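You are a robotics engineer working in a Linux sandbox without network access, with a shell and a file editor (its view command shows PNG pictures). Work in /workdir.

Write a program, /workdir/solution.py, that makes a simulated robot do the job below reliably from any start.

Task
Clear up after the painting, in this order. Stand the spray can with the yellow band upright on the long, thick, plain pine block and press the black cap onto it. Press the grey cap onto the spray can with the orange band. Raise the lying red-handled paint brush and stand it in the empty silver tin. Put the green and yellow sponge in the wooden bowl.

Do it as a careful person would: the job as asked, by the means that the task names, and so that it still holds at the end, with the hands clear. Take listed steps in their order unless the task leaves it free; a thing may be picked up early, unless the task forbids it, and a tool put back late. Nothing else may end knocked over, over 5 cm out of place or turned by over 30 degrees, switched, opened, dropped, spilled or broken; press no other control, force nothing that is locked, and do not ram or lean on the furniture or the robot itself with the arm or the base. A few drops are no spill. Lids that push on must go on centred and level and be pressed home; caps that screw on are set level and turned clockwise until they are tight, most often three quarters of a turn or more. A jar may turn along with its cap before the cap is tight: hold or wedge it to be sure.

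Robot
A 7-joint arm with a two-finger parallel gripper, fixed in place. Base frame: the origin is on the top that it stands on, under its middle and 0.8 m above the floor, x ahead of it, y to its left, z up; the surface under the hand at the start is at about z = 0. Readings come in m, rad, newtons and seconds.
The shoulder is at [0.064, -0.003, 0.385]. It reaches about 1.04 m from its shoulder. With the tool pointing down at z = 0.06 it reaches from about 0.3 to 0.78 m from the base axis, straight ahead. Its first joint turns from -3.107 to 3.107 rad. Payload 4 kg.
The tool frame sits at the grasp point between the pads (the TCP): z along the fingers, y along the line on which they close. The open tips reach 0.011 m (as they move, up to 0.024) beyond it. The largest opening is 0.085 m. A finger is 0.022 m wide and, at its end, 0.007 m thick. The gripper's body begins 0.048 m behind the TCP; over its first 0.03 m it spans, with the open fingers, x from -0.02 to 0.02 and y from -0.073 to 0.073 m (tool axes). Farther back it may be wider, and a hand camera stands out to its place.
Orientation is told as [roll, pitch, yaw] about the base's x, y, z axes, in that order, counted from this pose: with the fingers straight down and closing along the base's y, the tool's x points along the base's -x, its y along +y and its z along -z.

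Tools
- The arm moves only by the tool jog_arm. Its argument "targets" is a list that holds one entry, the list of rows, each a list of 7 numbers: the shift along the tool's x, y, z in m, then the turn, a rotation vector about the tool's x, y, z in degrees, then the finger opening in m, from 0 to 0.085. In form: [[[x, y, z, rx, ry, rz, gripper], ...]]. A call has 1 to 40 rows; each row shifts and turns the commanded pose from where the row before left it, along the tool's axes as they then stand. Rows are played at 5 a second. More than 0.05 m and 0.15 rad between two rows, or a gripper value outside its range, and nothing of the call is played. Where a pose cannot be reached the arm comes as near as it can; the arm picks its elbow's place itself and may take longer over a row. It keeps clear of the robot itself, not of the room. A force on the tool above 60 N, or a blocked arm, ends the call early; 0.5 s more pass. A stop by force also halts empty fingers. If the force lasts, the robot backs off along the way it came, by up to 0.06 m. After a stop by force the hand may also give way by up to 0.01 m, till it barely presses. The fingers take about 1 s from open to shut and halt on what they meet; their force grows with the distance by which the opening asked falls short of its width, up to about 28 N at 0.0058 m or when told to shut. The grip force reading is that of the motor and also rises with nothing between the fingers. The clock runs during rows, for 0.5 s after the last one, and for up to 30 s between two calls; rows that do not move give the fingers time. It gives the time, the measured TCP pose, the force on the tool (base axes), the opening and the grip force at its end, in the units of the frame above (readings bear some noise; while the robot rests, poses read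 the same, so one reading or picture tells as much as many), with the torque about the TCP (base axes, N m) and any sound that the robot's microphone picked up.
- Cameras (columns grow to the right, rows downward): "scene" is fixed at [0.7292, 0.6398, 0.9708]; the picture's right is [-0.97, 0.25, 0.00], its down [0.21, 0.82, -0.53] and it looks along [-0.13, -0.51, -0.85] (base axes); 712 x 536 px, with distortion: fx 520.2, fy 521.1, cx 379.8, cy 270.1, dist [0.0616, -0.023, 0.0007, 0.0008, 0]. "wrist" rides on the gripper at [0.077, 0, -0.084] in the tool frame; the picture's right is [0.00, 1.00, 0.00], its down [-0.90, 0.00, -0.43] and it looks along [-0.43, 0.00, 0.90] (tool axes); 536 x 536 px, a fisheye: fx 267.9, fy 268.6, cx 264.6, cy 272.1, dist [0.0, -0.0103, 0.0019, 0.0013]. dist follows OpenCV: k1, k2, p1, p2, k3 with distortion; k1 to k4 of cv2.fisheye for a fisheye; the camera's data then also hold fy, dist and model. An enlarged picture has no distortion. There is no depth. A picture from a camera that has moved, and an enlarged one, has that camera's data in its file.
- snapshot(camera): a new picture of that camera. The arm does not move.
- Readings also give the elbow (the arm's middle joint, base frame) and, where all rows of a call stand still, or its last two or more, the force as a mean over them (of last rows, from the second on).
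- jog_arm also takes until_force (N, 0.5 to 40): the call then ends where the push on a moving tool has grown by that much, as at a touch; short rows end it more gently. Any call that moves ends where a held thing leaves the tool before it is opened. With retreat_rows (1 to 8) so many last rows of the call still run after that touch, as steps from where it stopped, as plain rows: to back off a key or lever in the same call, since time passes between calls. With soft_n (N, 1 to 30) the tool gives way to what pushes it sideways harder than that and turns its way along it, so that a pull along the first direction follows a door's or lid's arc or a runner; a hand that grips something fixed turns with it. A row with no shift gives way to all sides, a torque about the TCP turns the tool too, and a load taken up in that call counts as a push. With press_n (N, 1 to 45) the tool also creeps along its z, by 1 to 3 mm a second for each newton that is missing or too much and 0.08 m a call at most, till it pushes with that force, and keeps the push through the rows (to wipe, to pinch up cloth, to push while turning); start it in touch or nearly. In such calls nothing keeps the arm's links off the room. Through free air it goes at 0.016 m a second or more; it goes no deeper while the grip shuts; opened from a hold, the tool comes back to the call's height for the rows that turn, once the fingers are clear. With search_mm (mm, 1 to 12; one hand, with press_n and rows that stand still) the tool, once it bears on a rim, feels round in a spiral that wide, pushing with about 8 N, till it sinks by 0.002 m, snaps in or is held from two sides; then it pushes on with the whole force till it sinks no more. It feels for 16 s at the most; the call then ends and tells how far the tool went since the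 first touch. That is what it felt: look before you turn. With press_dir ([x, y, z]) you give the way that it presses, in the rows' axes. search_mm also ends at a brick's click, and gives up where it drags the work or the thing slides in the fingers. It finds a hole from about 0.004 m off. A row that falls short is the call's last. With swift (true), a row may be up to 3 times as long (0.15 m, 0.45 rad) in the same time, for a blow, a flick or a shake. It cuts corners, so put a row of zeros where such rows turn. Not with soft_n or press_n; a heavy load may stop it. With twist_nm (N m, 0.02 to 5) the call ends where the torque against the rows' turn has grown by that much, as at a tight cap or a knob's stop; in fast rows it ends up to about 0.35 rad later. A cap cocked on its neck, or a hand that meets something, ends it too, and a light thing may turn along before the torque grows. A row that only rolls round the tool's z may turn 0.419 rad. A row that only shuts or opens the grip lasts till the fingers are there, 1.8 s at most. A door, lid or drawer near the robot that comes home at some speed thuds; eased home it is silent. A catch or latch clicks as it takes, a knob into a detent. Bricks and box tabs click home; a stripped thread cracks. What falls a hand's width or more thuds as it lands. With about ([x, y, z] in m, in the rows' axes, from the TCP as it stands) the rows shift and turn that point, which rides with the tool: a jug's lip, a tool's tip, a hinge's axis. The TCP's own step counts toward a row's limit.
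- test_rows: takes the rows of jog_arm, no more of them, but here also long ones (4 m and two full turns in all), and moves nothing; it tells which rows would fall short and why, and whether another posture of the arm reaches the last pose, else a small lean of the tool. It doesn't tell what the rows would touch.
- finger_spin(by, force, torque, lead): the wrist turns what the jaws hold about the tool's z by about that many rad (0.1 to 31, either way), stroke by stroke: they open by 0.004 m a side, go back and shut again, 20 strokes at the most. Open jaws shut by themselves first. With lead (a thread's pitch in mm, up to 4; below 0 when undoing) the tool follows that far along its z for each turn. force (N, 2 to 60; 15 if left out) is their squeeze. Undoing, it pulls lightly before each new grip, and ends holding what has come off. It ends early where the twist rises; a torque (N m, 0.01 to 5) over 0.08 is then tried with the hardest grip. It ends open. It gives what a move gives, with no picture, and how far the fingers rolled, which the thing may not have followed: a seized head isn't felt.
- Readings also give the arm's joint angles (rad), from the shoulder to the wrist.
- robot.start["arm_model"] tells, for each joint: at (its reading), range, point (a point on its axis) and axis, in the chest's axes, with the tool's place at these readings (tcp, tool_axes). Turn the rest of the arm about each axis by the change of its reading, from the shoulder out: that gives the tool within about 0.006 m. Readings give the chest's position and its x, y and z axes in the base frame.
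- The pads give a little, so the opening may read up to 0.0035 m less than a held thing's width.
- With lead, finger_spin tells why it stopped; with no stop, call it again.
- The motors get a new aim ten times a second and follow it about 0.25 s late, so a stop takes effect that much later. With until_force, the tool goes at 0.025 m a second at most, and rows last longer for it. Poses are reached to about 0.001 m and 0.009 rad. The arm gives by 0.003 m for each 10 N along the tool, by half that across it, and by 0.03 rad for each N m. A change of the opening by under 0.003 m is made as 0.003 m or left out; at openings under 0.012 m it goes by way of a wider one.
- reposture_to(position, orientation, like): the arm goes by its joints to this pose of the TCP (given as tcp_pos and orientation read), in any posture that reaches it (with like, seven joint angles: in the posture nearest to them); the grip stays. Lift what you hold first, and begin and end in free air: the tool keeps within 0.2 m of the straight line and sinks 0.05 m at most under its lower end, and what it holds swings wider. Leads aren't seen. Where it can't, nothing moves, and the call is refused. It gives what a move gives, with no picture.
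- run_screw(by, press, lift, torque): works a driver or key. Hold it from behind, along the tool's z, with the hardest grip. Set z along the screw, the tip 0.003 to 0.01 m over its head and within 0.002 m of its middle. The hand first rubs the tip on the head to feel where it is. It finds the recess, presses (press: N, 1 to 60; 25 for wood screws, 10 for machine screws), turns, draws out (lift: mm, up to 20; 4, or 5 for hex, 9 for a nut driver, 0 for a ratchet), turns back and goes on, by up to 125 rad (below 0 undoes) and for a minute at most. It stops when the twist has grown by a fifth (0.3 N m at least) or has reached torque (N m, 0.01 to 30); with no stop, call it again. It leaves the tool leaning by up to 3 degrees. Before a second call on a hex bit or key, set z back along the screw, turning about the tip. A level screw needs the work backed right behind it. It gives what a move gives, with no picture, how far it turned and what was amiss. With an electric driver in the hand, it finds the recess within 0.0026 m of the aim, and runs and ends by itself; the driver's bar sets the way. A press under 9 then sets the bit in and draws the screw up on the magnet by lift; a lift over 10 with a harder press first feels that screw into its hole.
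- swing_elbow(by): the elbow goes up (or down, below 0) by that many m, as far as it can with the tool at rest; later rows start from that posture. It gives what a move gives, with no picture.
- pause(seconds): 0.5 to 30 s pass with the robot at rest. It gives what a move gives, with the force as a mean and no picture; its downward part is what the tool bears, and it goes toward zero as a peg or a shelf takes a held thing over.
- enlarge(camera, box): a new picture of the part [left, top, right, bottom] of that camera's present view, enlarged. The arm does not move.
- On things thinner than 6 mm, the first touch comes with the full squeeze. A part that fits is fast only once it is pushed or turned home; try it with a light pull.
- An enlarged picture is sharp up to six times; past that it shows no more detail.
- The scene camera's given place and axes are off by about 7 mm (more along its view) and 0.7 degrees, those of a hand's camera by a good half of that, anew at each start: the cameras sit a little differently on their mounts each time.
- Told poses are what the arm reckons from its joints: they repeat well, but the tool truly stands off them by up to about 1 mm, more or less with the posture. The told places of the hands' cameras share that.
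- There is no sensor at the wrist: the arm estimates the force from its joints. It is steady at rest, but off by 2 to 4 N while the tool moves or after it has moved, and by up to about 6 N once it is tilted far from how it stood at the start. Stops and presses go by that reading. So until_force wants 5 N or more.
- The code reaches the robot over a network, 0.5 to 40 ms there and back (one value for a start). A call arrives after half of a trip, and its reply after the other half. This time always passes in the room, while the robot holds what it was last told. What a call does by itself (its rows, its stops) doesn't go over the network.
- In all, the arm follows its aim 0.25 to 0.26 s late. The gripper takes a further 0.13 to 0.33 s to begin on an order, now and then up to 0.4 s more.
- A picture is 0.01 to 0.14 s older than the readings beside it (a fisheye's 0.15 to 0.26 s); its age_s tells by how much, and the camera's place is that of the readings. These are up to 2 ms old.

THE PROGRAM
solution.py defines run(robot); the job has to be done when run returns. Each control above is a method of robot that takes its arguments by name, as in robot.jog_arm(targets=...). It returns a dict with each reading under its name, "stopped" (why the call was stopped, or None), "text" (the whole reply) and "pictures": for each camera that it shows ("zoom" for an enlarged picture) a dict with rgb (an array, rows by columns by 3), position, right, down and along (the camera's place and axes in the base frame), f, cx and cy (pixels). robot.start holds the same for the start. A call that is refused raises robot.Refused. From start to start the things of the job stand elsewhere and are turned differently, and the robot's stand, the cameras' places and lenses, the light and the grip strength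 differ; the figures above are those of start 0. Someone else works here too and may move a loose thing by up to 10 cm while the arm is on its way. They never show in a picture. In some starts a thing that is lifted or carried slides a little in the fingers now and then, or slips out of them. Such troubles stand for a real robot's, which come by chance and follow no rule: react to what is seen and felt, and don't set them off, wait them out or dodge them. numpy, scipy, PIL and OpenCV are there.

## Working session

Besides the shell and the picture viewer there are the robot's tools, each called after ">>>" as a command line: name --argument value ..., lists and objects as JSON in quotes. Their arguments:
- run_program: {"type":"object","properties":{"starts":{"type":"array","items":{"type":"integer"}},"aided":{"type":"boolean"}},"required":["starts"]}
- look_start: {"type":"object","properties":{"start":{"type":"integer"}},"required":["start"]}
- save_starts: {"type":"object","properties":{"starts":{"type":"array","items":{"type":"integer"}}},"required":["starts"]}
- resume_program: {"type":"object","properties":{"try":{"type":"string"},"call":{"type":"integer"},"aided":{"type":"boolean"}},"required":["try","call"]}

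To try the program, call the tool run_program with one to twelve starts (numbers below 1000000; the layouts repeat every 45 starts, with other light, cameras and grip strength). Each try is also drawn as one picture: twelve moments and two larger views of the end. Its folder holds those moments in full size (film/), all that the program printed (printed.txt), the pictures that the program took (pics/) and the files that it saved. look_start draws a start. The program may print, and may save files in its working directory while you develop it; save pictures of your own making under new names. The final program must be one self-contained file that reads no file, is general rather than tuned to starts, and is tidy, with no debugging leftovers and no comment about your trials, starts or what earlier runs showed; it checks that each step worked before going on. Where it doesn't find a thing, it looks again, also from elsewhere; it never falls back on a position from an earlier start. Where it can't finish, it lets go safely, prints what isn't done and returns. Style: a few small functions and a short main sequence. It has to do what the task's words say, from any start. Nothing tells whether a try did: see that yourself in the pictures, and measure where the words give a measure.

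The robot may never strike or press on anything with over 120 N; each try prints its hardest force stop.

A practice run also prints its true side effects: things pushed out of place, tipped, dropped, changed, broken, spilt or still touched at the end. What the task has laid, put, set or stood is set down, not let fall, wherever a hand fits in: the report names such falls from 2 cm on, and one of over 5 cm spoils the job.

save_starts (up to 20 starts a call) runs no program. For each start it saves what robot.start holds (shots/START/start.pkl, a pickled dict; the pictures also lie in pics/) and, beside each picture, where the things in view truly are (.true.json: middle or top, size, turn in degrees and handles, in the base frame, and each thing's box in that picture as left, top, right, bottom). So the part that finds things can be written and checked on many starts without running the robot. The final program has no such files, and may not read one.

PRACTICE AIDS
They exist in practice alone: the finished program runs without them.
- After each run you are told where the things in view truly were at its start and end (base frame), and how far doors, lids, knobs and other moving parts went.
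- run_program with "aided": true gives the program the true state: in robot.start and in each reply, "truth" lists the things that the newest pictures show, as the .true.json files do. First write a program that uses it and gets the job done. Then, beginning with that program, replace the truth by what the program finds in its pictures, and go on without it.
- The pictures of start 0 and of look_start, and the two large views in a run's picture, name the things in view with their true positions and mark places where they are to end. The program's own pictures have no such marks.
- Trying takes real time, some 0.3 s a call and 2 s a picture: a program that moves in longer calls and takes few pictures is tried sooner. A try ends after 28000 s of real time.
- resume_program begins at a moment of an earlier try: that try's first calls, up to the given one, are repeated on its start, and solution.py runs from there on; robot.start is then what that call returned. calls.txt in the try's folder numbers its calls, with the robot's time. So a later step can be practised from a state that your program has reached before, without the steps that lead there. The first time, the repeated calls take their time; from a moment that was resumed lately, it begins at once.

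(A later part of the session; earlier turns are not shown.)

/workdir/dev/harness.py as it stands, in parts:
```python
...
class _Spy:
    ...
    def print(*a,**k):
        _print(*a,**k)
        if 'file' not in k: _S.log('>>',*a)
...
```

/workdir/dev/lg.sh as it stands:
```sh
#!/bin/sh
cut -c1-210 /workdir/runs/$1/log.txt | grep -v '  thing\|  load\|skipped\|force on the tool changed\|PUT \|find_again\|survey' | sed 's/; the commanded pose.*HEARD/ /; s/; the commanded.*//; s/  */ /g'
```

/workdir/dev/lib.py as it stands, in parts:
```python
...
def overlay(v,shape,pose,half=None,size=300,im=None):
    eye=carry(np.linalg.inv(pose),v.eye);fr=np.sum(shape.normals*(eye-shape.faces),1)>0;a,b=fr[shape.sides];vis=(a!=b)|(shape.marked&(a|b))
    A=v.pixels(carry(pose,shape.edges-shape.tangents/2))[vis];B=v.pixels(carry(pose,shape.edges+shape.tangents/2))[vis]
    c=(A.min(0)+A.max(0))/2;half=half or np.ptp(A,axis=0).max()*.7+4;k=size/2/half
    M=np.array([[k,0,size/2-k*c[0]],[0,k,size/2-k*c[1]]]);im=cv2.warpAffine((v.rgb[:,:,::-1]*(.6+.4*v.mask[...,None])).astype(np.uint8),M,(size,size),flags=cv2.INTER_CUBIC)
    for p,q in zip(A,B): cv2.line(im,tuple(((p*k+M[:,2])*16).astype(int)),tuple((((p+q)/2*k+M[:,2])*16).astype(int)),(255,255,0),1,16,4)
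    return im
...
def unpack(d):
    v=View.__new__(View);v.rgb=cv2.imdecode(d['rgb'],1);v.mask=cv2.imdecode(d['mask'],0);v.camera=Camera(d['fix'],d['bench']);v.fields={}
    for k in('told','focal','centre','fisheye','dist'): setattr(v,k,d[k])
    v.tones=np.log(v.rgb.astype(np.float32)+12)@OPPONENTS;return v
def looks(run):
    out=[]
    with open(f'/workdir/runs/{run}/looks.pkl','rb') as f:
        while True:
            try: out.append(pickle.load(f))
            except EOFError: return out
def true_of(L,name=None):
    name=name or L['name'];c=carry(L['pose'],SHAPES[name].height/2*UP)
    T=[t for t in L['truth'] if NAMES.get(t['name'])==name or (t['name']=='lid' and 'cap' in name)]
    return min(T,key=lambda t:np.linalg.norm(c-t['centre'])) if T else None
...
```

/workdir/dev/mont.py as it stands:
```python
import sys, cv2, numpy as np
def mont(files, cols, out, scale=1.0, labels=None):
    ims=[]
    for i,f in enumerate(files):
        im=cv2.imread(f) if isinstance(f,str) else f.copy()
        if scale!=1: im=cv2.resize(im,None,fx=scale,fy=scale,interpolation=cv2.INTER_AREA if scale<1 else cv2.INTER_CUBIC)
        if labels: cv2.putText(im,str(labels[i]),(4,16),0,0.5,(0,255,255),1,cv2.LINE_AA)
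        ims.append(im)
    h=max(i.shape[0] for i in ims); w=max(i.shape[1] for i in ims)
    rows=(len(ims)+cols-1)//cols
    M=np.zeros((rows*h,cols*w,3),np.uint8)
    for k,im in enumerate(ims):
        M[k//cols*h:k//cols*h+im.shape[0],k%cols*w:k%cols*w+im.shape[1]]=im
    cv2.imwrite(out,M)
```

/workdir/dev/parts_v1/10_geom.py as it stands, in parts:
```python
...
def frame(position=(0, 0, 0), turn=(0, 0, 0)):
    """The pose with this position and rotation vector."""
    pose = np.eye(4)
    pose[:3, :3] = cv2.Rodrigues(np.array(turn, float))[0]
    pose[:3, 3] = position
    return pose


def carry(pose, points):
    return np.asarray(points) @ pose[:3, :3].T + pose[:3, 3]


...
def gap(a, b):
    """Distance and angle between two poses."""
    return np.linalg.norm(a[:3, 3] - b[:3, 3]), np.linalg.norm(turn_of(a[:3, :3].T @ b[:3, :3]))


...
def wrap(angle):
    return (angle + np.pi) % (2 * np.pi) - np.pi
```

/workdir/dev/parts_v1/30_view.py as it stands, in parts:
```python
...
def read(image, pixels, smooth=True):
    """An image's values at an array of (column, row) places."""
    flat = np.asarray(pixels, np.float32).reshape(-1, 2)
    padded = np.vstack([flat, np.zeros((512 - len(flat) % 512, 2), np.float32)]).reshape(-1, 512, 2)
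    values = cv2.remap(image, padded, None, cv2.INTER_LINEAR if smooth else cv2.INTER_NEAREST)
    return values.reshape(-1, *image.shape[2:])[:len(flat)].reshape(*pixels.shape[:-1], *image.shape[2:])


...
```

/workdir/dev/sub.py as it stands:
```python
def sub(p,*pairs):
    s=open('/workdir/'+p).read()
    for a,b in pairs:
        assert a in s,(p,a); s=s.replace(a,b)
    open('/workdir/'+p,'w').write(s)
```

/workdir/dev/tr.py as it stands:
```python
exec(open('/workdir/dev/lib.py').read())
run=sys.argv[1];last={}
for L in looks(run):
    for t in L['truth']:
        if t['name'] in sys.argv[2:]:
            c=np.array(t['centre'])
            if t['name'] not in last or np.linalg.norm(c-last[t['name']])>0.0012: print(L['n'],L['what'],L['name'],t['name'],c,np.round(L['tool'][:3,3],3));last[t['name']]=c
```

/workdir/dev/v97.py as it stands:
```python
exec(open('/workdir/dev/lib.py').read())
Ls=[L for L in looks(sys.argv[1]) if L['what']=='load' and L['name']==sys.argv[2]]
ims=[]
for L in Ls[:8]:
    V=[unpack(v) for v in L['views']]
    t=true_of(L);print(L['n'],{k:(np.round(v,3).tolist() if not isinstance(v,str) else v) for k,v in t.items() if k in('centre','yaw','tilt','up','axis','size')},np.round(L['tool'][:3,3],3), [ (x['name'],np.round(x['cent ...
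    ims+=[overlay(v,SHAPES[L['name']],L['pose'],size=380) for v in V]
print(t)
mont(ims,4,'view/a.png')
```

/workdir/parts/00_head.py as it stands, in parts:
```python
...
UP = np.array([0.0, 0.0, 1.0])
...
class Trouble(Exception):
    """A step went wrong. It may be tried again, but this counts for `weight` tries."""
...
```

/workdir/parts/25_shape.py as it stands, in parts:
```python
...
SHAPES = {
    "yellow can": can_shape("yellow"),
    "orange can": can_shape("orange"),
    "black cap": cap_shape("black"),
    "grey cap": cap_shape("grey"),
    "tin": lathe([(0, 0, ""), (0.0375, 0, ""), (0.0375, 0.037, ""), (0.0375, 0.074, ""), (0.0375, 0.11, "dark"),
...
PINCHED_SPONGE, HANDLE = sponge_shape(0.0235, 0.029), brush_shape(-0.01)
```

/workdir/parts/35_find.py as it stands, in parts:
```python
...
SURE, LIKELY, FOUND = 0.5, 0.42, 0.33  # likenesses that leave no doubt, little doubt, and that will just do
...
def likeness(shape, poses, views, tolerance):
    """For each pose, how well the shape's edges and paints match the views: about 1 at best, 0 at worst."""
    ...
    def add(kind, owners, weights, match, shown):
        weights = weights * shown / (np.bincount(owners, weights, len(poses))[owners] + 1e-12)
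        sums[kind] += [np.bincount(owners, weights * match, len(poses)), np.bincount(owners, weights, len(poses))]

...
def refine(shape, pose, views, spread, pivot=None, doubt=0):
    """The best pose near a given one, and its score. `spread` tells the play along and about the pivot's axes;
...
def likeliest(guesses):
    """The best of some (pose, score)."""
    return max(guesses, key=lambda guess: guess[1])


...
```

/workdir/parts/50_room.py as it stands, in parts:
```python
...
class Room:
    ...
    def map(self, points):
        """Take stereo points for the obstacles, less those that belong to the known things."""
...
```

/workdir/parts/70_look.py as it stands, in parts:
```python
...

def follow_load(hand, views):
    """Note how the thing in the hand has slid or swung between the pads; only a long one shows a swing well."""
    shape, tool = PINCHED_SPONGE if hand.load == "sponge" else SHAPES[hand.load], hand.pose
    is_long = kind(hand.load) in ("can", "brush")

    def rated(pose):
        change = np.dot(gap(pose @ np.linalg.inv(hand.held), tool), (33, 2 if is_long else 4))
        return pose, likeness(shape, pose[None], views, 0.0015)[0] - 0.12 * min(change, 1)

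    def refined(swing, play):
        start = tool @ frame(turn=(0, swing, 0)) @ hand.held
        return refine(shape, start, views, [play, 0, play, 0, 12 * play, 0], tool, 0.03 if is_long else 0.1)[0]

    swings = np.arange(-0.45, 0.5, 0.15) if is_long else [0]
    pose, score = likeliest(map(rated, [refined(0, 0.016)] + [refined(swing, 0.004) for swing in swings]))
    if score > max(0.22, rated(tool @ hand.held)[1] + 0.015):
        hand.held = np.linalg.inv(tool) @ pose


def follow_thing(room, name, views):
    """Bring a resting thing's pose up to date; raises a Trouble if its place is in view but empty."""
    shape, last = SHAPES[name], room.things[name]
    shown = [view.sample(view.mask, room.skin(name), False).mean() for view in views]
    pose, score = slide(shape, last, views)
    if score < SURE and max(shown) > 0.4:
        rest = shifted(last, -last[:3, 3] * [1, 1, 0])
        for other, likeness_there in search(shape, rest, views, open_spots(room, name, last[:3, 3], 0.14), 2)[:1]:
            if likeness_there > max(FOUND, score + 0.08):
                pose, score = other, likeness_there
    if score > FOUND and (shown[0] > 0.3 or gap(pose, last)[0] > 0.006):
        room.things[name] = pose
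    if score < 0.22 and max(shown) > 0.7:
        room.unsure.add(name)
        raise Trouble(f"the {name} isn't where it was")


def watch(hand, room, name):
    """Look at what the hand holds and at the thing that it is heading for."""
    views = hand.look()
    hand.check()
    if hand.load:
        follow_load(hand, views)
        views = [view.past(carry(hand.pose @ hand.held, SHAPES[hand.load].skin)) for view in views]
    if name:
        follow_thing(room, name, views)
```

View /workdir/view/a.png

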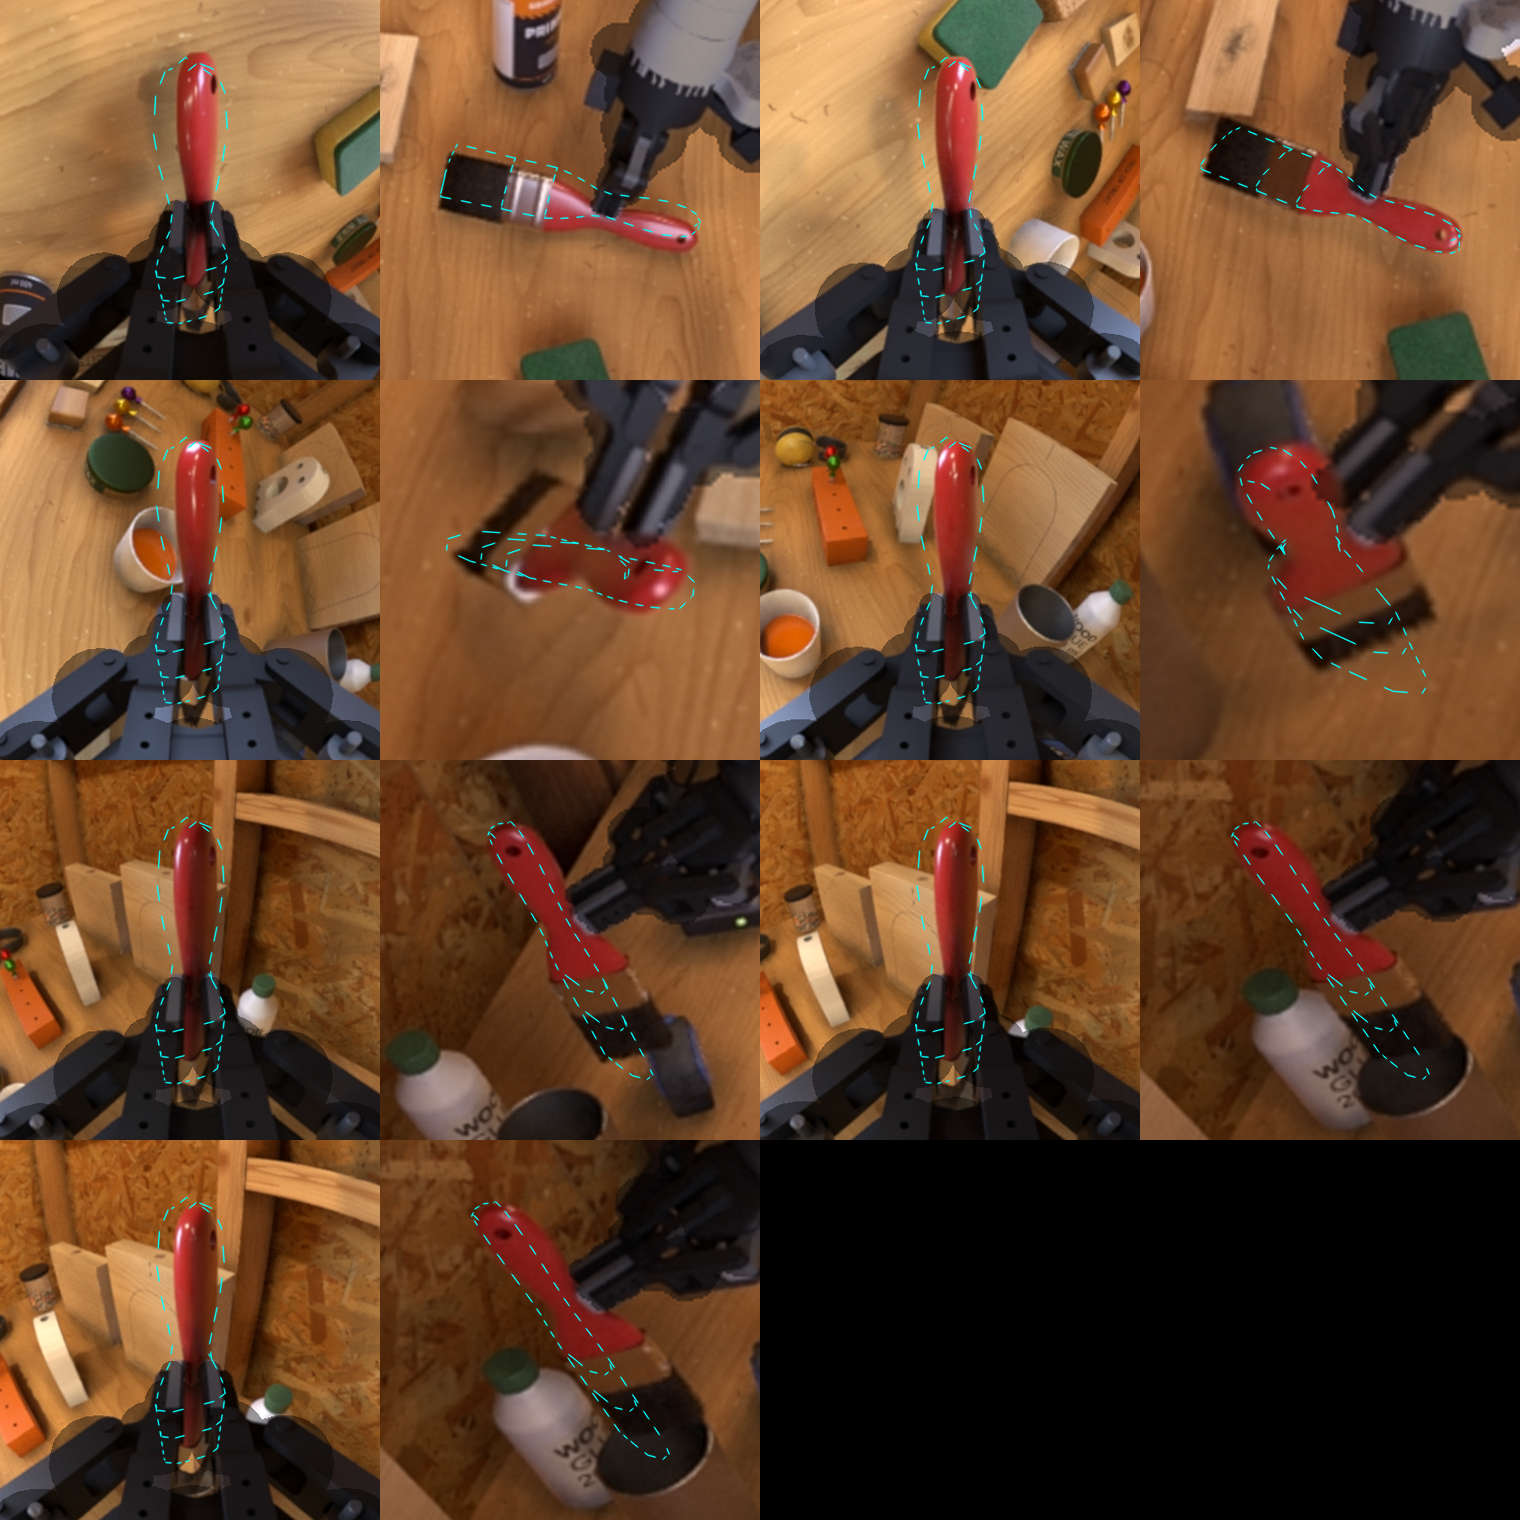

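View /workdir/runs/023_start97/film/11_1450s.png

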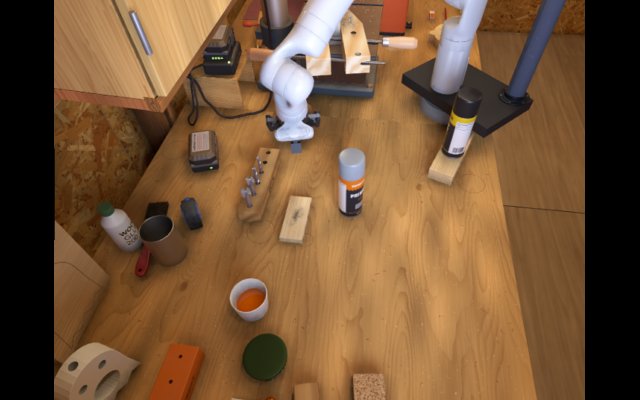

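```bash
cd /workdir; dev/lg.sh 023_start99 | tail -42; cat dev/plan7.py; cat dev/scen.py
```

```text
[335 440s p119] near black cap 0.53 err [0.5 1.2 0. ] [0. 0. 1.]
[354 468s p125] FELT [ 0. 0. -1.]
[354 468s p125] found black cap 0.40/0.39/0.35 shown 0.8/0.9 err [-1.5 -0.2 0. ] [ 0. 0. -1.]
[354 468s p125] TAKE black cap grip [9] 1.56 [ 0.61 1.17 0. 1.99 -0.34 -0.86 -0.01] [0. 0. 0.14]
[379 498s p135] BRING black cap None 4.16 [0.602 0.276 0.036]
[398 525s p141] let go [0.6016 0.2756 0.0356] [ 0.5 -1.7 2.1] 0.0656 [0.6116 0.2561 0.033 ]
[405 531s p143] near black cap 0.63 err [-0.1 2.5 0. ] [ 1. 0. -0.]
[405 531s p143] found black cap 0.60/0.49/0.63 shown 1.0/1.0 err [-0.1 2.5 0. ] [ 1. 0. -0.]
[405 531s p143] TAKE black cap grip [5] 1.57 [ 0.85 1.47 0. 0.77 0.8 1.41 -2.31] [0. 0. 0.14]
[435 562s p155] BRING black cap yellow can 1.05 [0.427 0.372 0.214]
[466 596s p163] jog_arm STOP None HEARD snap [-2.3 -4.7 21.1] [0.4258 0.3712 0.2141] 0.0652
[467 597s p163] let go [0.4258 0.3712 0.2141] [-1.7 -3. 12.1] 0.0652 [0.4207 0.374 0.1847]
[474 605s p165] near black cap 0.64 err [-1.2 2. -0.9] [ 0.02 -0.01 1. ]
[474 605s p165] found black cap 0.64/0.64/0.57 shown 1.0/1.0 err [-1.2 2. -0.9] [ 0.02 -0.01 1. ]
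[474 605s p165] TAKE grey cap grip [0] 0.35 [ 0.12 0.89 0. 2.08 -0. 0.18 -0.12] [0. 0. 0.14]
[499 630s p175] BRING grey cap orange can 0.4 [0.518 0.124 0.178]
[524 658s p181] jog_arm STOP None HEARD snap [-6.5 -0.9 23.5] [0.5181 0.1248 0.1785] 0.066
[525 659s p181] let go [0.5178 0.1248 0.1785] [-3.5 -0.1 11.4] 0.066 [0.5178 0.1249 0.1475]
[532 667s p183] near grey cap 0.67 err [ 0.6 1.9 -0.8] [-0. 0.06 1. ]
[532 667s p183] found grey cap 0.68/0.63/0.65 shown 1.0/1.0 err [ 0.6 1.9 -0.8] [-0. 0.06 1. ]
[532 667s p183] SCEN brush 0 True
[532 667s p183] DRAW [-0.05 0. -0. ]
[552 692s p191] near brush 0.69 err [ 0. 1.1 -0.5] [0. 0. 1.]
[556 696s p193] near brush 0.73 err [ 0.2 1.3 -0.5] [0. 0. 1.]
[556 696s p193] found brush 0.72/0.74/0.62 shown 1.0/1.0 err [ 0.2 1.3 -0.5] [0. 0. 1.]
[556 696s p193] TAKE brush grip [21] 1.31 [ 0.21 1.3 0. 0.93 -0.64 0.85 -0.8 ] [0. 0. 0.12]
[580 721s p203] BRING brush tin 0.9 [0.833 0.208 0.152]
[607 758s p213] let go [0.8327 0.2103 0.1548] [-2.3 0.8 3.1] 0.0232 [0.8641 0.208 0.1174]
[615 768s p215] near brush 0.51 err [-1.8 4.6 0.8] [-1. 0.02 -0.03]
[615 768s p215] found brush 0.52/0.45/0.53 shown 1.0/1.0 err [-1.8 4.6 0.8] [-1. 0.02 -0.03]
[615 768s p215] TAKE sponge grip [7] 1.03 [ 0.5 1.39 0. 0.9 -0.46 0.11 -2.63] [0. 0. 0.13]
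[646 804s p227] BRING sponge bowl 2.66 [ 0.514 -0.199 0.058]
[682 839s p241] >> sponge: things have moved
[682 839s p241] RECOVER [ 0.505 -0.208 0.077]
[685 845s p241] BRING sponge None 2.83 [0.28 0.354 0.03 ]
[719 882s p253] >> sponge: things have moved
[719 882s p253] RECOVER [0.28 0.349 0.05 ]
[722 888s p253] BRING sponge bowl 2.59 [ 0.511 -0.201 0.06 ]
[749 924s p261] let go [ 0.5069 -0.209 0.0557] [-0.2 2.2 1.5] 0.046 [ 0.5035 -0.2144 0.0194]
[756 931s p263] near sponge 0.47 err [3.4 4.8 2.2] [ 0.01 -0.01 1. ]
[756 931s p263] found sponge 0.48/0.56/0.34 shown 1.0/1.0 err [3.4 4.8 2.2] [ 0.01 -0.01 1. ]
[756 931s p263] end cpu 189
from plan5 import *
def one(run):
    R,D=room_of(run);o=run
    for m in list(HOSTS)[:4]: R.things[m]=R.things[HOSTS[m]]@seats_for(m)[0][1]
    P=R.clutter.data[len(stand_points(R.arm)):];J=thinned(P[(P[:,2]>.2)&(P[:,2]<.5)],.01)
    R.clutter=cKDTree(np.vstack([R.clutter.data,thinned(np.vstack([J+s for s in grid_of(.015,.01)]),.012)]))
    return run+' '+step(R,'sponge')
if __name__=='__main__':
    for o in Pool(2).imap(one,['018_start0','020_start47','020_start55','019_start61','019_start77','019_start87','019_start101']): print(o,flush=True)

def _arrange(hand,room,name,rank):
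    global free_places,way_to_lay
    fp,wl=free_places,way_to_lay;z=rests(name)[rank][2,2]
    free_places=lambda room,name:[(p-2.5*rank,g) for p,g in fp(room,name) if abs(g[2,2]-z)<.1]
    way_to_lay=lambda room,name,held,grip,joints:way_to_put(room,name,held,grip,None,free_places(room,name),joints)
    try:
        for _ in range(3):
            try:
                if name in room.unsure: find_again(hand,room,name)
                if not hand.load:
                    plan=grip_chooser(room,name,None)(room.things[name])
                    if not plan: _S.log('ARRANGE no plan',name,rank);return
                    take(hand,room,name,*plan)
                put(hand,room,None,np.inf)
                _S.log('ARRANGED',name,rank);room.things[name]=frame(carry(room.things[name],SHAPES[name].height/2*UP)*[1,1,0]+[.02,-.03,0]);find_again(hand,room,name);return
            except Trouble as t: _S.log('ARRANGE trouble',t);recover(hand,room)
    finally: free_places,way_to_lay=fp,wl
_adv=advance;_done=set();_rng=[]
def advance(hand,room,name,limit):
    global grips_for
    if not _rng: _rng.append(np.random.default_rng(int(abs(room.things['tin'][0,3])*1e6)))
    r=_rng[0]
    if name not in _done:
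        _done.add(name)
        if name=='yellow can' and r.uniform()<.5: _arrange(hand,room,name,1)
        if name=='black cap': _arrange(hand,room,name,1);_arrange(hand,room,name,2)
        if name=='grey cap' and 0:
            _arrange(hand,room,name,1)
            if r.uniform()<.5: _arrange(hand,room,name,2)
        if name=='brush':
            G=grips_for;k=[0,2][r.integers(2)]
            grips_for=lambda n:G(n) if n!='brush' else [G(n)[64:80]+G(n)[128:144],G(n)[32:64],G(n)[80:96]+G(n)[144:160]][k]
            plan=plan_draw(room,name,grip_chooser(room,name,'tin'),9);_S.log('SCEN brush',k,bool(plan))
            if plan: draw(hand,room,name,*plan);return
    _adv(hand,room,name,limit)
```

```bash
cd /workdir; awk '/TAKE sponge/{f=1} f{print}' runs/023_start99/log.txt | cut -c1-200; python3 dev/tr.py 023_start99 "wooden candy bowl"; sed -i 's/Ls\[:8\]/Ls[int(sys.argv[3]):][:8]/' dev/v97.py; python3 dev/v97.py 023_start99 sponge 2 >/dev/null
```

```text
[615 768s p215] TAKE sponge grip [7] 1.03 [ 0.5   1.39  0.    0.9  -0.46  0.11 -2.63] [0.   0.   0.13]
[625 787s p217]   thing sponge 0.68/0.68/0.59 shown 1.0/1.0 err [-0.7  2.  -0. ]
[629 791s p219]   thing sponge 0.63/0.61/0.57 shown 1.0/0.9 err [-0.9  2.9 -0. ]
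[633 794s p221]   thing sponge 0.53/0.49/0.51 shown 1.0/0.6 err [-0.2  2.9 -0. ]
[637 798s p223]   thing sponge 0.56/0.53/0.47 shown 1.0/0.5 err [ 1.9  5.9 -0. ]
[641 800s p225]   thing sponge 0.54/0.52/0.43 shown 1.0/0.4 err [ 1.8  6.5 -0. ]
[646 804s p227]   load sponge 0.55/0.55/0.43 shown 0.7/0.4 err [-1.2  0.8  2.5] slid [ 3. -1.] 0.05 0.046 5.5
[646 804s p227] BRING sponge bowl 2.66 [ 0.514 -0.199  0.058]
[652 813s p229]   load sponge 0.52/0.51/0.42 shown 0.7/0.4 err [-1.8 -0.   3. ] slid [ 3. -1.] 0.05 0.046 5.4
[652 813s p229]   thing bowl 0.30/0.07/0.30 shown 0.0/0.2 err [ 1.6 -1.  -1. ]
[658 819s p231]   load sponge 0.48/0.48/0.07 shown 0.7/0.0 err [-4.1  2.   2.9] slid [ 5. -3.] 0.05 0.046 5.6
[658 819s p231]   thing bowl 0.40/0.07/0.40 shown 0.0/1.0 err [ 0.7  5.  -1. ]
[663 823s p233]   load sponge 0.26/0.23/0.26 shown 0.7/0.1 err [-2.2  5.5  2.4] slid [ 6. -2.] 0.04 0.046 5.3
[663 823s p233]   thing bowl 0.44/0.52/0.30 shown 1.0/1.0 err [-0.4 -5.6 -1. ]
[668 827s p235]   load sponge 0.35/0.27/0.40 shown 0.7/0.5 err [0.5 5.4 2.6] slid [ 6. -2.] 0.04 0.046 5.3
[668 827s p235]   thing bowl 0.30/0.28/0.27 shown 0.2/1.0 err [-0.4 -5.6 -1. ]
[670 830s p235] PUT sponge bowl 2.66 [-0.11  1.07  0.    1.51 -2.5  -0.92 -2.47] [0.03 0.06 0.09]
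[674 832s p237]   load sponge 0.31/0.31/0.25 shown 0.7/0.6 err [ 6.6 11.7  5.4] slid [11. -9.] 0.05 0.046 5.0
[674 832s p237]   thing bowl 0.38/0.45/0.25 shown 0.6/0.7 err [-0.9 -1.3 -1. ]
[678 834s p239]   load sponge 0.27/0.28/0.20 shown 0.7/0.6 err [ 6.5 11.2  5.5] slid [11. -9.] 0.05 0.046 5.6
[678 834s p239]   thing bowl 0.38/0.44/0.25 shown 0.6/0.7 err [-1.1 -1.2 -1. ]
[682 839s p241]   load sponge 0.18/0.20/0.13 shown 0.7/0.6 err [ 6.8 11.5  3.6] slid [11. -9.] 0.05 0.046 5.5
[682 839s p241]   thing bowl 0.43/0.44/0.33 shown 0.6/0.6 err [ 1.1 -0.  -1. ]
[682 839s p241] >> sponge: things have moved
[682 839s p241] RECOVER [ 0.505 -0.208  0.077]
[685 845s p241] BRING sponge None 2.83 [0.28  0.354 0.03 ]
[689 855s p243]   load sponge 0.32/0.27/0.31 shown 0.7/0.6 err [ 2.7 11.1  6.4] slid [10. -8.] 0.05 0.046 5.1
[696 862s p245]   load sponge 0.45/0.48/0.27 shown 0.7/0.4 err [-5.6  2.8  6.5] slid [ 8. -5.] 0.05 0.046 5.1
[703 868s p247]   load sponge 0.47/0.53/0.31 shown 0.7/0.5 err [-6.7 -1.3  5.7] slid [ 8. -5.] 0.05 0.046 4.5
[709 874s p249]   load sponge 0.42/0.43/0.31 shown 0.7/0.5 err [-3.4 -6.8  3.5] slid [ 8. -5.] 0.05 0.046 5.3
[711 877s p249] PUT sponge None 2.83 [ 0.52  1.21  0.    2.35 -2.3   1.04  0.43] [0.  0.  0.1]
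[715 879s p251]   load sponge 0.40/0.41/0.28 shown 0.7/0.7 err [-0.7 -8.2  1.2] slid [ 8. -5.] 0.05 0.046 4.9
[719 882s p253]   load sponge 0.53/0.48/0.52 shown 0.7/0.7 err [-0.7  3.   2.4] slid [-0.  3.] 0.05 0.046 5.4
[719 882s p253] >> sponge: things have moved
[719 882s p253] RECOVER [0.28  0.349 0.05 ]
[722 888s p253] BRING sponge bowl 2.59 [ 0.511 -0.201  0.06 ]
[729 898s p255]   load sponge 0.48/0.50/0.40 shown 0.7/0.7 err [-3.6  1.4  0.3] slid [-0.  3.] 0.05 0.046 5.4
[729 898s p255]   thing bowl 0.37/0.07/0.37 shown 0.0/1.0 err [ 1.1 -0.  -1. ]
[739 911s p257]   load sponge 0.40/0.28/0.48 shown 0.7/0.6 err [1.9 4.  0.3] slid [7. 1.] 0.01 0.046 5.2
[739 911s p257]   thing bowl 0.39/0.40/0.34 shown 0.1/1.0 err [ 1.1 -0.  -1. ]
[740 912s p257] PUT sponge bowl 2.59 [-0.12  1.06  0.    1.52  0.65  0.91  0.67] [0.03 0.06 0.09]
[744 914s p259]   load sponge 0.26/0.27/0.20 shown 0.7/0.7 err [2.5 3.9 0.4] slid [7. 1.] 0.01 0.046 5.2
[744 914s p259]   thing bowl 0.38/0.45/0.24 shown 0.6/0.7 err [-0.4 -0.8 -1. ]
[748 919s p261]   load sponge 0.25/0.29/0.18 shown 0.7/0.6 err [2.4 4.1 0.1] slid [7. 1.] 0.01 0.046 4.7
[748 919s p261]   thing bowl 0.44/0.48/0.30 shown 0.7/0.6 err [ 0.1 -1.1 -1. ]
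[749 924s p261] let go [ 0.5069 -0.209   0.0557] [-0.2  2.2  1.5] 0.046 [ 0.5035 -0.2144  0.0194]
[753 930s p261] find_again sponge
[756 931s p263]   near sponge 0.47 err [3.4 4.8 2.2] [ 0.01 -0.01  1.  ]
[756 931s p263] found sponge 0.48/0.56/0.34 shown 1.0/1.0 err [3.4 4.8 2.2] [ 0.01 -0.01  1.  ]
[756 931s p263] end cpu 189
84 survey None wooden candy bowl [ 0.507 -0.206  0.031] [0.202 0.308 0.408]
682 load sponge wooden candy bowl [ 0.503 -0.213  0.031] [ 0.505 -0.208  0.077]
756 near sponge wooden candy bowl [ 0.5   -0.218  0.031] [ 0.544 -0.143  0.146]
```

View /workdir/view/a.png

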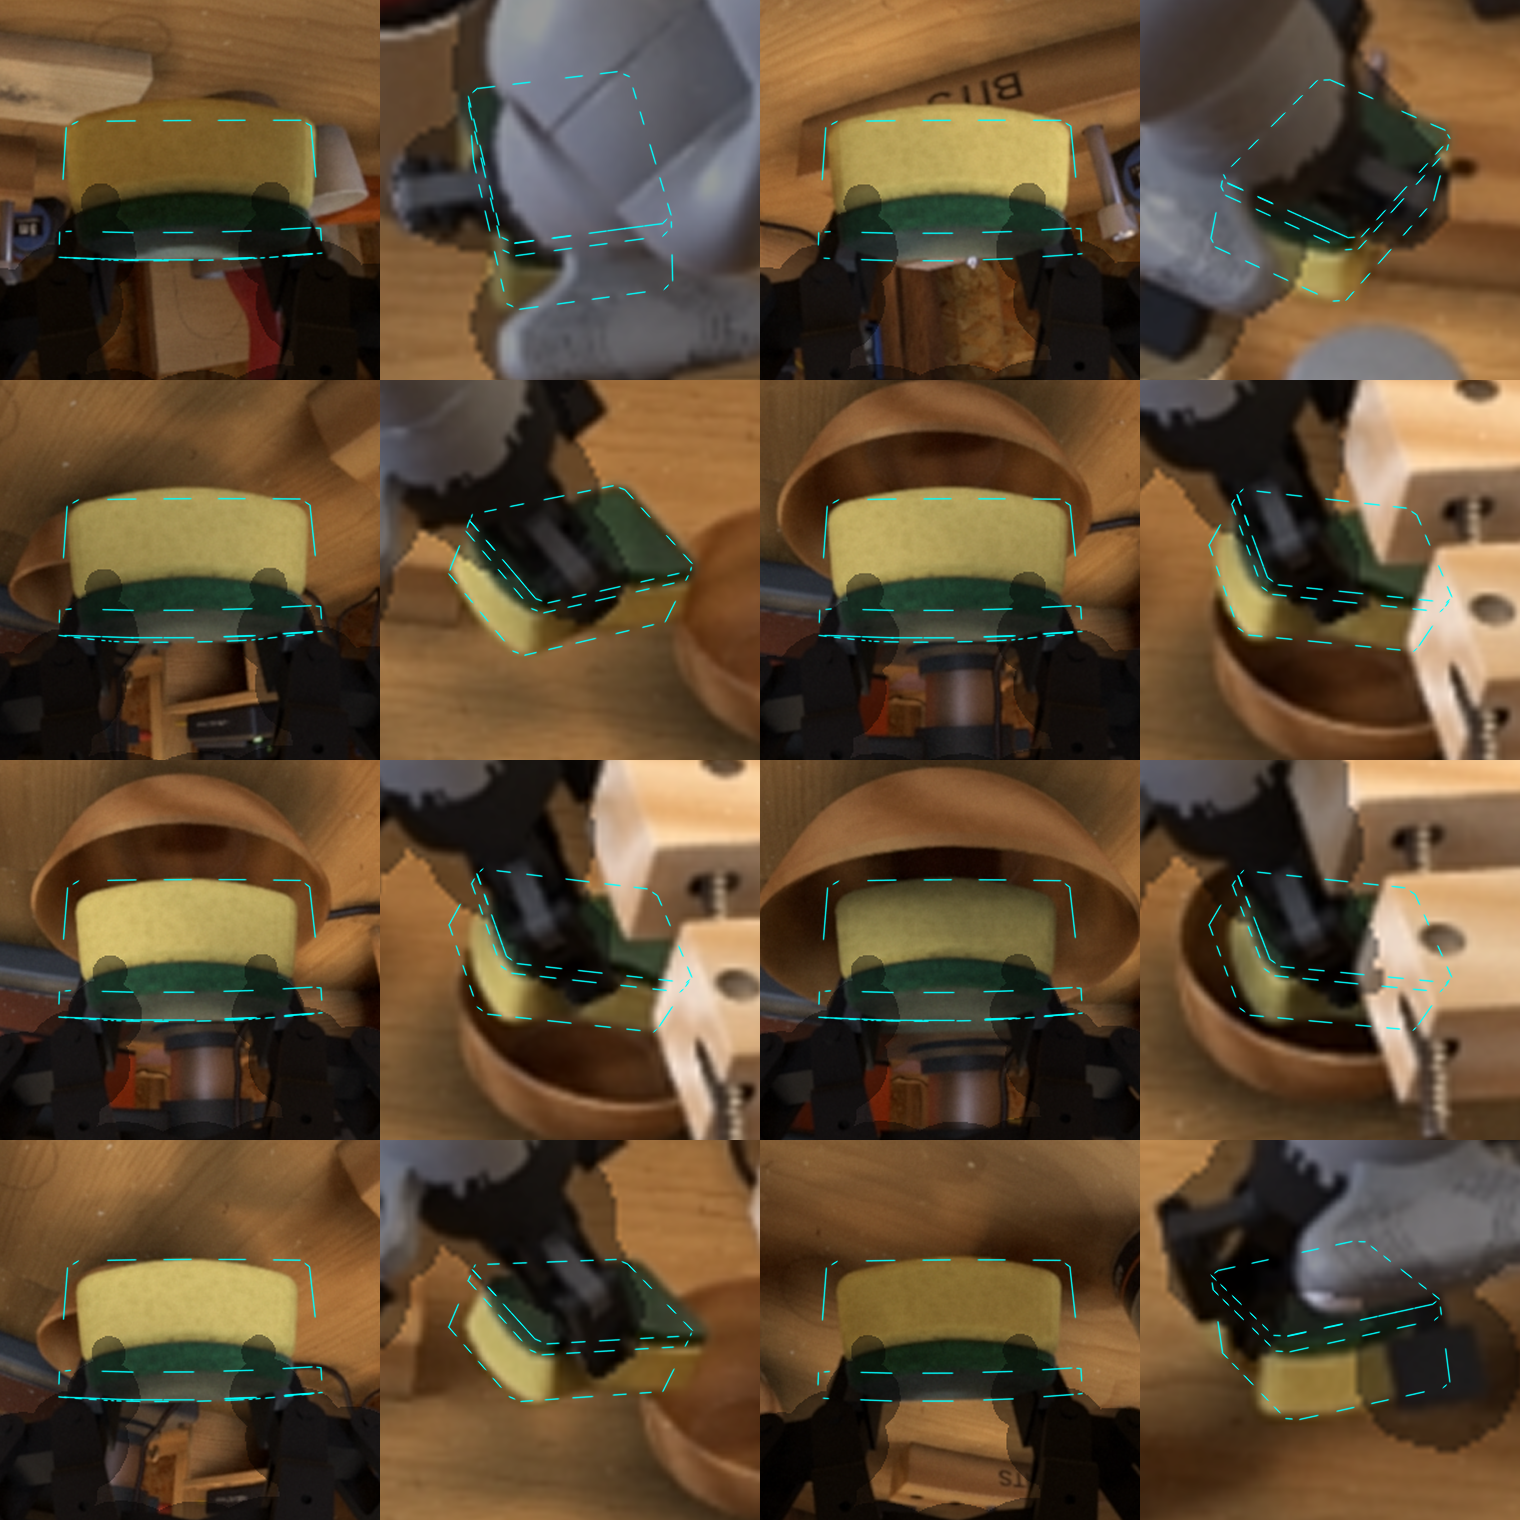

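```bash
cd /workdir; cat > dev/sp1.py <<'E'
exec(open('/workdir/dev/lib.py').read())
for f in sorted(glob.glob('/workdir/runs/*/looks.pkl')):
    run=f.split('/')[-2];Ls=[L for L in looks(run) if L['what']=='load' and L['name']=='sponge']
    o=[]
    for L in Ls:
        t=true_of(L)
        if t is None: continue
        inv=np.linalg.inv(L['tool']);tc=carry(inv,t['centre']);ec=carry(inv,carry(L['pose'],.016*UP))
        o.append(f"{tc[0]*1e3:.0f},{tc[2]*1e3:.0f}|{(ec[0]-tc[0])*1e3:+.0f},{(ec[2]-tc[2])*1e3:+.0f}")
    print(run,' '.join(o))
E
python3 dev/sp1.py; cat dev/ld1.py
```

```text
018_start0 -4,24|-1,-6 -5,24|-1,+3 -5,24|-1,+3 -5,24|-1,+3
019_start101 5,29|+1,-6 6,29|-2,+2 5,29|+0,-4 5,29|+1,-4 6,29|-0,-4
019_start47 -3,20|-0,-6 -3,20|-3,+8 -4,20|-2,+9 -4,20|-2,+9 -9,22|+6,-8 -9,22|-4,+10 -9,23|-4,+9 -9,23|-14,-0 -9,23|-14,+0 -10,22|-14,+0 -9,22|-9,-14 -9,23|-9,-15 -9,22|-9,-14 -3,18|-1,-4 -3,18|-2,+7 -2,18|-2,+7 -3,18|-2,+7 -2,18|-23,+24 -3,18|-23,+24 -2,18|-23,+25 -10,21|+6,-8 -9,22|-3,+10 -9,22|-4,+10 -9,21|-4,+10
019_start55 -2,19|-1,-6 -3,19|-2,+4 -3,19|-1,+4 -3,18|-1,+5
019_start61 -5,23|-1,-5 -4,23|-1,+3 -3,23|-2,+3 -3,23|-13,+21 -4,23|-12,+21 -4,23|-12,+22
019_start77 -3,20|-1,-7 -1,21|-1,+0 -1,21|-1,+4 -1,21|-1,+4 -1,21|-2,+4 -1,21|-1,+4
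019_start87 -3,20|-1,-6 -3,20|-1,+2 -3,19|-0,+3 -3,20|-0,+2
020_start47 -4,20|+1,-6 -5,20|-2,+7 -5,20|-2,+7 -5,20|-2,+7 -5,20|-2,+9 -5,19|+2,-5 -4,20|+0,-1 -5,19|+1,-1 -5,20|+1,-1 -5,19|+1,-1 -5,19|+1,-1 -4,19|+1,-1 -5,20|+1,-1 -4,20|+0,-1
020_start55 -2,20|-2,-6 -3,20|-2,+3 -3,19|-2,+3 -3,19|-2,+3 -3,19|-2,+4 -4,19|-1,+3 -3,19|-2,+4 -3,20|-2,+3
021_start93 5,24|+1,-6 5,24|+0,-2 6,24|-0,-2 5,24|+1,-2 5,24|+0,-3 5,24|+1,-2
021_start94 -5,19|+1,-6 -5,20|+1,-0 -5,20|+2,-1 -5,20|+2,+0 -5,20|+2,+0 -5,20|+2,+0 -5,20|+2,-0
021_start95 
021_start96 1,16|-1,-6 1,17|+1,-1 1,17|+0,-1 1,17|+1,-1 1,16|+1,-1 0,16|+1,-0
021_start97 -5,24|-1,-6 -5,23|-1,+3 -5,23|-1,+3 -5,23|-0,+3 -5,23|-1,+3 -5,23|-0,+4 -4,23|-1,+3 -5,23|-1,+3
021_start98 -5,23|-0,-5 -5,23|+1,-3 -5,24|+1,-3 -5,24|+0,+1 -6,23|+0,+2 -6,23|+0,+1
022_start94 -4,27|-2,-4 -4,27|-1,-1 -3,27|-1,-1 -4,27|+2,+1 -3,27|+1,+1 -4,27|+2,+1
022_start98 -4,20|+0,-7 -3,20|+2,-1
023_start97 -4,23|-1,-5 -4,24|-3,-1 -4,23|-3,-0 -4,23|+1,+5 -4,23|+1,+5 -3,23|+0,+4 -4,23|+1,+5
023_start99 -1,24|-5,-2 -2,25|-1,-3 -2,25|-1,-3 -3,26|+3,-6 -2,25|+3,-5 -3,26|+4,-5 -2,26|+8,-11 -4,24|+9,-10 -2,25|+8,-11 -2,25|+8,-11 -3,25|+6,-7 -2,24|+5,-7 -2,24|+5,-7 -2,25|+4,-7 -2,25|-4,+1 -3,25|-2,+0 -3,26|+4,-3 -3,26|+4,-2
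exec(open('/workdir/dev/lib.py').read())
from multiprocessing import Pool
cv2.setNumThreads(1)
if len(sys.argv)>2: exec(open(sys.argv[2]).read())
class H: pass
def cases():
    C=[]
    for run in sorted(glob.glob('/workdir/runs/02[0-9]*')):
        run=run.split('/')[-1]
        if run.startswith('022'): continue
        LL=[L for L in looks(run) if L['what']=='load']
        for k,(L,N) in enumerate(zip(LL,LL[1:])):
            t=true_of(L)
            if t and N['name']==L['name'] and N['n']-L['n']<12:
                held=np.linalg.inv(N['tool'])@N['pose'];c=carry(L['tool']@held,SHAPES[L['name']].height/2*UP)
                if np.linalg.norm(c-t['centre'])<(.006 if L['name']=='sponge' else .004): C.append((run,L,held))
    return C
def one(k):
    run,L,held=C[k];rng=np.random.default_rng(k);V=[unpack(d) for d in L['views']];o=[]
    for ang,sh in ((0,0),(0,.012),(.15,.003),(.33,.005)):
        a=rng.uniform(0,6.28);h=H();h.load,h.pose=L['name'],L['tool'];h.held=frame((sh*np.cos(a),0,sh*np.sin(a)),(0,ang*rng.choice([-1,1]),0))@held
        t=time.process_time();follow_load(h,V);d=h.held@np.linalg.inv(held);o.append((np.linalg.norm(d[:3,3])*1e3,abs(turn_of(d)[1]),time.process_time()-t))
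    return L['name'],o
if __name__=='__main__':
    C=cases();by={}
    for k,c in enumerate(C): by.setdefault(c[1]['name'],[]).append(k)
    J=[k for n in by for k in by[n][::max(1,len(by[n])//int(sys.argv[1]))]];R={}
    for n,o in Pool(2).imap(one,J): R.setdefault(n,[]).append(o)
    for n,o in R.items():
        o=np.array(o);print(f'{n:11s}',len(o),*[f'| med {np.median(o[:,j,0]):.1f}mm {np.median(o[:,j,1]):.2f} bad {np.mean((o[:,j,0]>5)|(o[:,j,1]>.1)):.2f}' for j in range(4)],f'{o[:,:,2].mean():.1f}s')
```

```bash
cd /workdir; cat > dev/sp2.py <<'E'
exec(open('/workdir/dev/lib.py').read())
from multiprocessing import Pool
cv2.setNumThreads(1)
class H: pass
def fl(hand, views, gain, pen, floor):
    shape, tool = PINCHED_SPONGE, hand.pose
    def rated(pose):
        change = np.dot(gap(pose @ np.linalg.inv(hand.held), tool), (33, 4))
        return pose, likeness(shape, pose[None], views, 0.0015)[0] - pen * min(change, 1)
    def refined(swing, play):
        start = tool @ frame(turn=(0, swing, 0)) @ hand.held
        return refine(shape, start, views, [play, 0, play, 0, 12 * play, 0], tool, 0.1)[0]
    pose, score = likeliest(map(rated, [refined(0, 0.016), refined(0, 0.004)]))
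    if score > max(floor, rated(tool @ hand.held)[1] + gain):
        hand.held = np.linalg.inv(tool) @ pose
def one(run):
    Ls=[L for L in looks(run) if L['what']=='load' and L['name']=='sponge']
    if not Ls: return run
    V=[[unpack(d) for d in L['views']] for L in Ls];o=run
    for var in ((.015,.12,.22),(.05,.12,.22),(.015,.12,.4),(.04,.12,.4)):
        h=H();h.held=np.linalg.inv(Ls[0]['tool'])@Ls[0]['pose'];e=[]
        for L,v in zip(Ls,V):
            h.pose=L['tool'];fl(h,v,*var);t=true_of(L)
            if t: e.append(np.linalg.norm(carry(h.pose@h.held,.016*UP)-t['centre'])*1e3)
        o+=f' | med {np.median(e):.0f} max {max(e):.0f} last {e[-1]:.0f}'
    return o
if __name__=='__main__':
    R=[f.split('/')[-2] for f in sorted(glob.glob('/workdir/runs/*/looks.pkl')) if '019_start47' not in f and '020_start47' not in f]
    for o in Pool(2).imap(one,R): print(o,flush=True)
E
time python3 dev/sp2.py
```

```text
018_start0 | med 2 max 2 last 2 | med 2 max 2 last 2 | med 6 max 7 last 6 | med 6 max 7 last 6
019_start101 | med 4 max 4 last 4 | med 5 max 6 last 4 | med 5 max 5 last 5 | med 7 max 7 last 7
019_start55 | med 6 max 7 last 7 | med 5 max 5 last 5 | med 5 max 6 last 5 | med 5 max 6 last 5
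019_start61 | med 3 max 4 last 3 | med 3 max 3 last 3 | med 6 max 6 last 5 | med 6 max 6 last 5
019_start77 | med 4 max 4 last 4 | med 2 max 2 last 2 | med 4 max 5 last 4 | med 2 max 2 last 2
019_start87 | med 1 max 2 last 1 | med 1 max 2 last 1 | med 1 max 2 last 1 | med 1 max 2 last 1
020_start55 | med 4 max 4 last 4 | med 4 max 4 last 3 | med 4 max 4 last 3 | med 4 max 4 last 4
021_start93 | med 2 max 3 last 2 | med 2 max 2 last 2 | med 2 max 2 last 2 | med 2 max 2 last 2
021_start94 | med 2 max 2 last 2 | med 2 max 2 last 2 | med 2 max 2 last 2 | med 2 max 2 last 2
021_start95
021_start96 | med 1 max 2 last 1 | med 1 max 2 last 2 | med 1 max 1 last 1 | med 2 max 2 last 2
021_start97 | med 3 max 4 last 3 | med 3 max 4 last 3 | med 5 max 6 last 5 | med 5 max 6 last 5
021_start98 | med 2 max 3 last 2 | med 2 max 5 last 2 | med 3 max 3 last 3 | med 6 max 6 last 6
022_start94 | med 2 max 2 last 2 | med 1 max 1 last 1 | med 1 max 1 last 1 | med 1 max 1 last 1
022_start98 | med 2 max 3 last 2 | med 2 max 3 last 2 | med 3 max 3 last 2 | med 2 max 3 last 2
023_start97 | med 4 max 4 last 4 | med 3 max 4 last 3 | med 6 max 6 last 5 | med 6 max 6 last 5
023_start99 | med 6 max 7 last 5 | med 13 max 15 last 15 | med 6 max 7 last 2 | med 6 max 7 last 2
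real	0m31.765s
user	0m53.102s
sys	0m2.743s
```

```bash
cd /workdir/dev; python3 - <<'E'
from sub import sub
sub('../parts/70_look.py',
('''def follow_load(hand, views):''','''def follow_roll(hand):
    """Note that the brush has rolled onto its flat faces between the pads, which the narrow opening gives away."""
    if hand.load == "brush" and hand.opening < 0.018:
        middle = SHAPES["brush"].height / 2 * UP
        roll = np.arctan2(-hand.held[1, 1], hand.held[1, 2])
        hand.held = hand.held @ frame(middle, (wrap(2 * roll) / 2, 0, 0)) @ frame(-middle)
        hand.held[1, 3] -= carry(hand.held, middle)[1]


def follow_load(hand, views):'''),
('''    if score > max(0.22, rated(tool @ hand.held)[1] + 0.015):''','''    if score > max(FOUND if shape is PINCHED_SPONGE else 0.22, rated(tool @ hand.held)[1] + 0.015):'''),
('''    if hand.load:
        follow_load(hand, views)''','''    if hand.load:
        follow_roll(hand)
        follow_load(hand, views)'''))
sub('../parts/80_act.py',
('''        room.unsure.add(name)
        raise Trouble("the fingers missed it")''','''        room.unsure.add(name)
        room.blocked.append(way.pose)
        raise Trouble("the fingers missed it")'''))
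E
cd ..; cat > dev/br1.py <<'E'
exec(open('/workdir/dev/lib.py').read())
class H: pass
Ls=[L for L in looks('023_start97') if L['what']=='load' and L['name']=='brush']
h=H();h.load='brush';h.held=np.linalg.inv(Ls[0]['tool'])@Ls[0]['pose'];ims=[]
for L in Ls:
    V=[unpack(v) for v in L['views']];h.pose=L['tool'];h.opening=L['opening'];follow_roll(h);follow_load(h,V);p=h.pose@h.held
    print(np.round((carry(p,.0075*UP)-true_of(L)['centre'])*1e3,1),[likeness(SHAPES['brush'],p[None],[v],.0015) for v in V])
    ims+=[overlay(v,SHAPES['brush'],p,size=250) for v in V]
mont(ims,6,'view/a.png')
E
python3 dev/br1.py
```

```text
Traceback (most recent call last):
  File "<stdin>", line 2, in <module>
  File "/workdir/dev/sub.py", line 2, in sub
    s=open('/workdir/'+p).read()
      ~~~~^^^^^^^^^^^^^^^
FileNotFoundError: [Errno 2] No such file or directory: '/workdir/../parts/70_look.py'
Traceback (most recent call last):
  File "/workdir/dev/br1.py", line 6, in <module>
    V=[unpack(v) for v in L['views']];h.pose=L['tool'];h.opening=L['opening'];follow_roll(h);follow_load(h,V);p=h.pose@h.held
                                                                              ^^^^^^^^^^^
NameError: name 'follow_roll' is not defined. Did you mean: 'follow_load'?
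```

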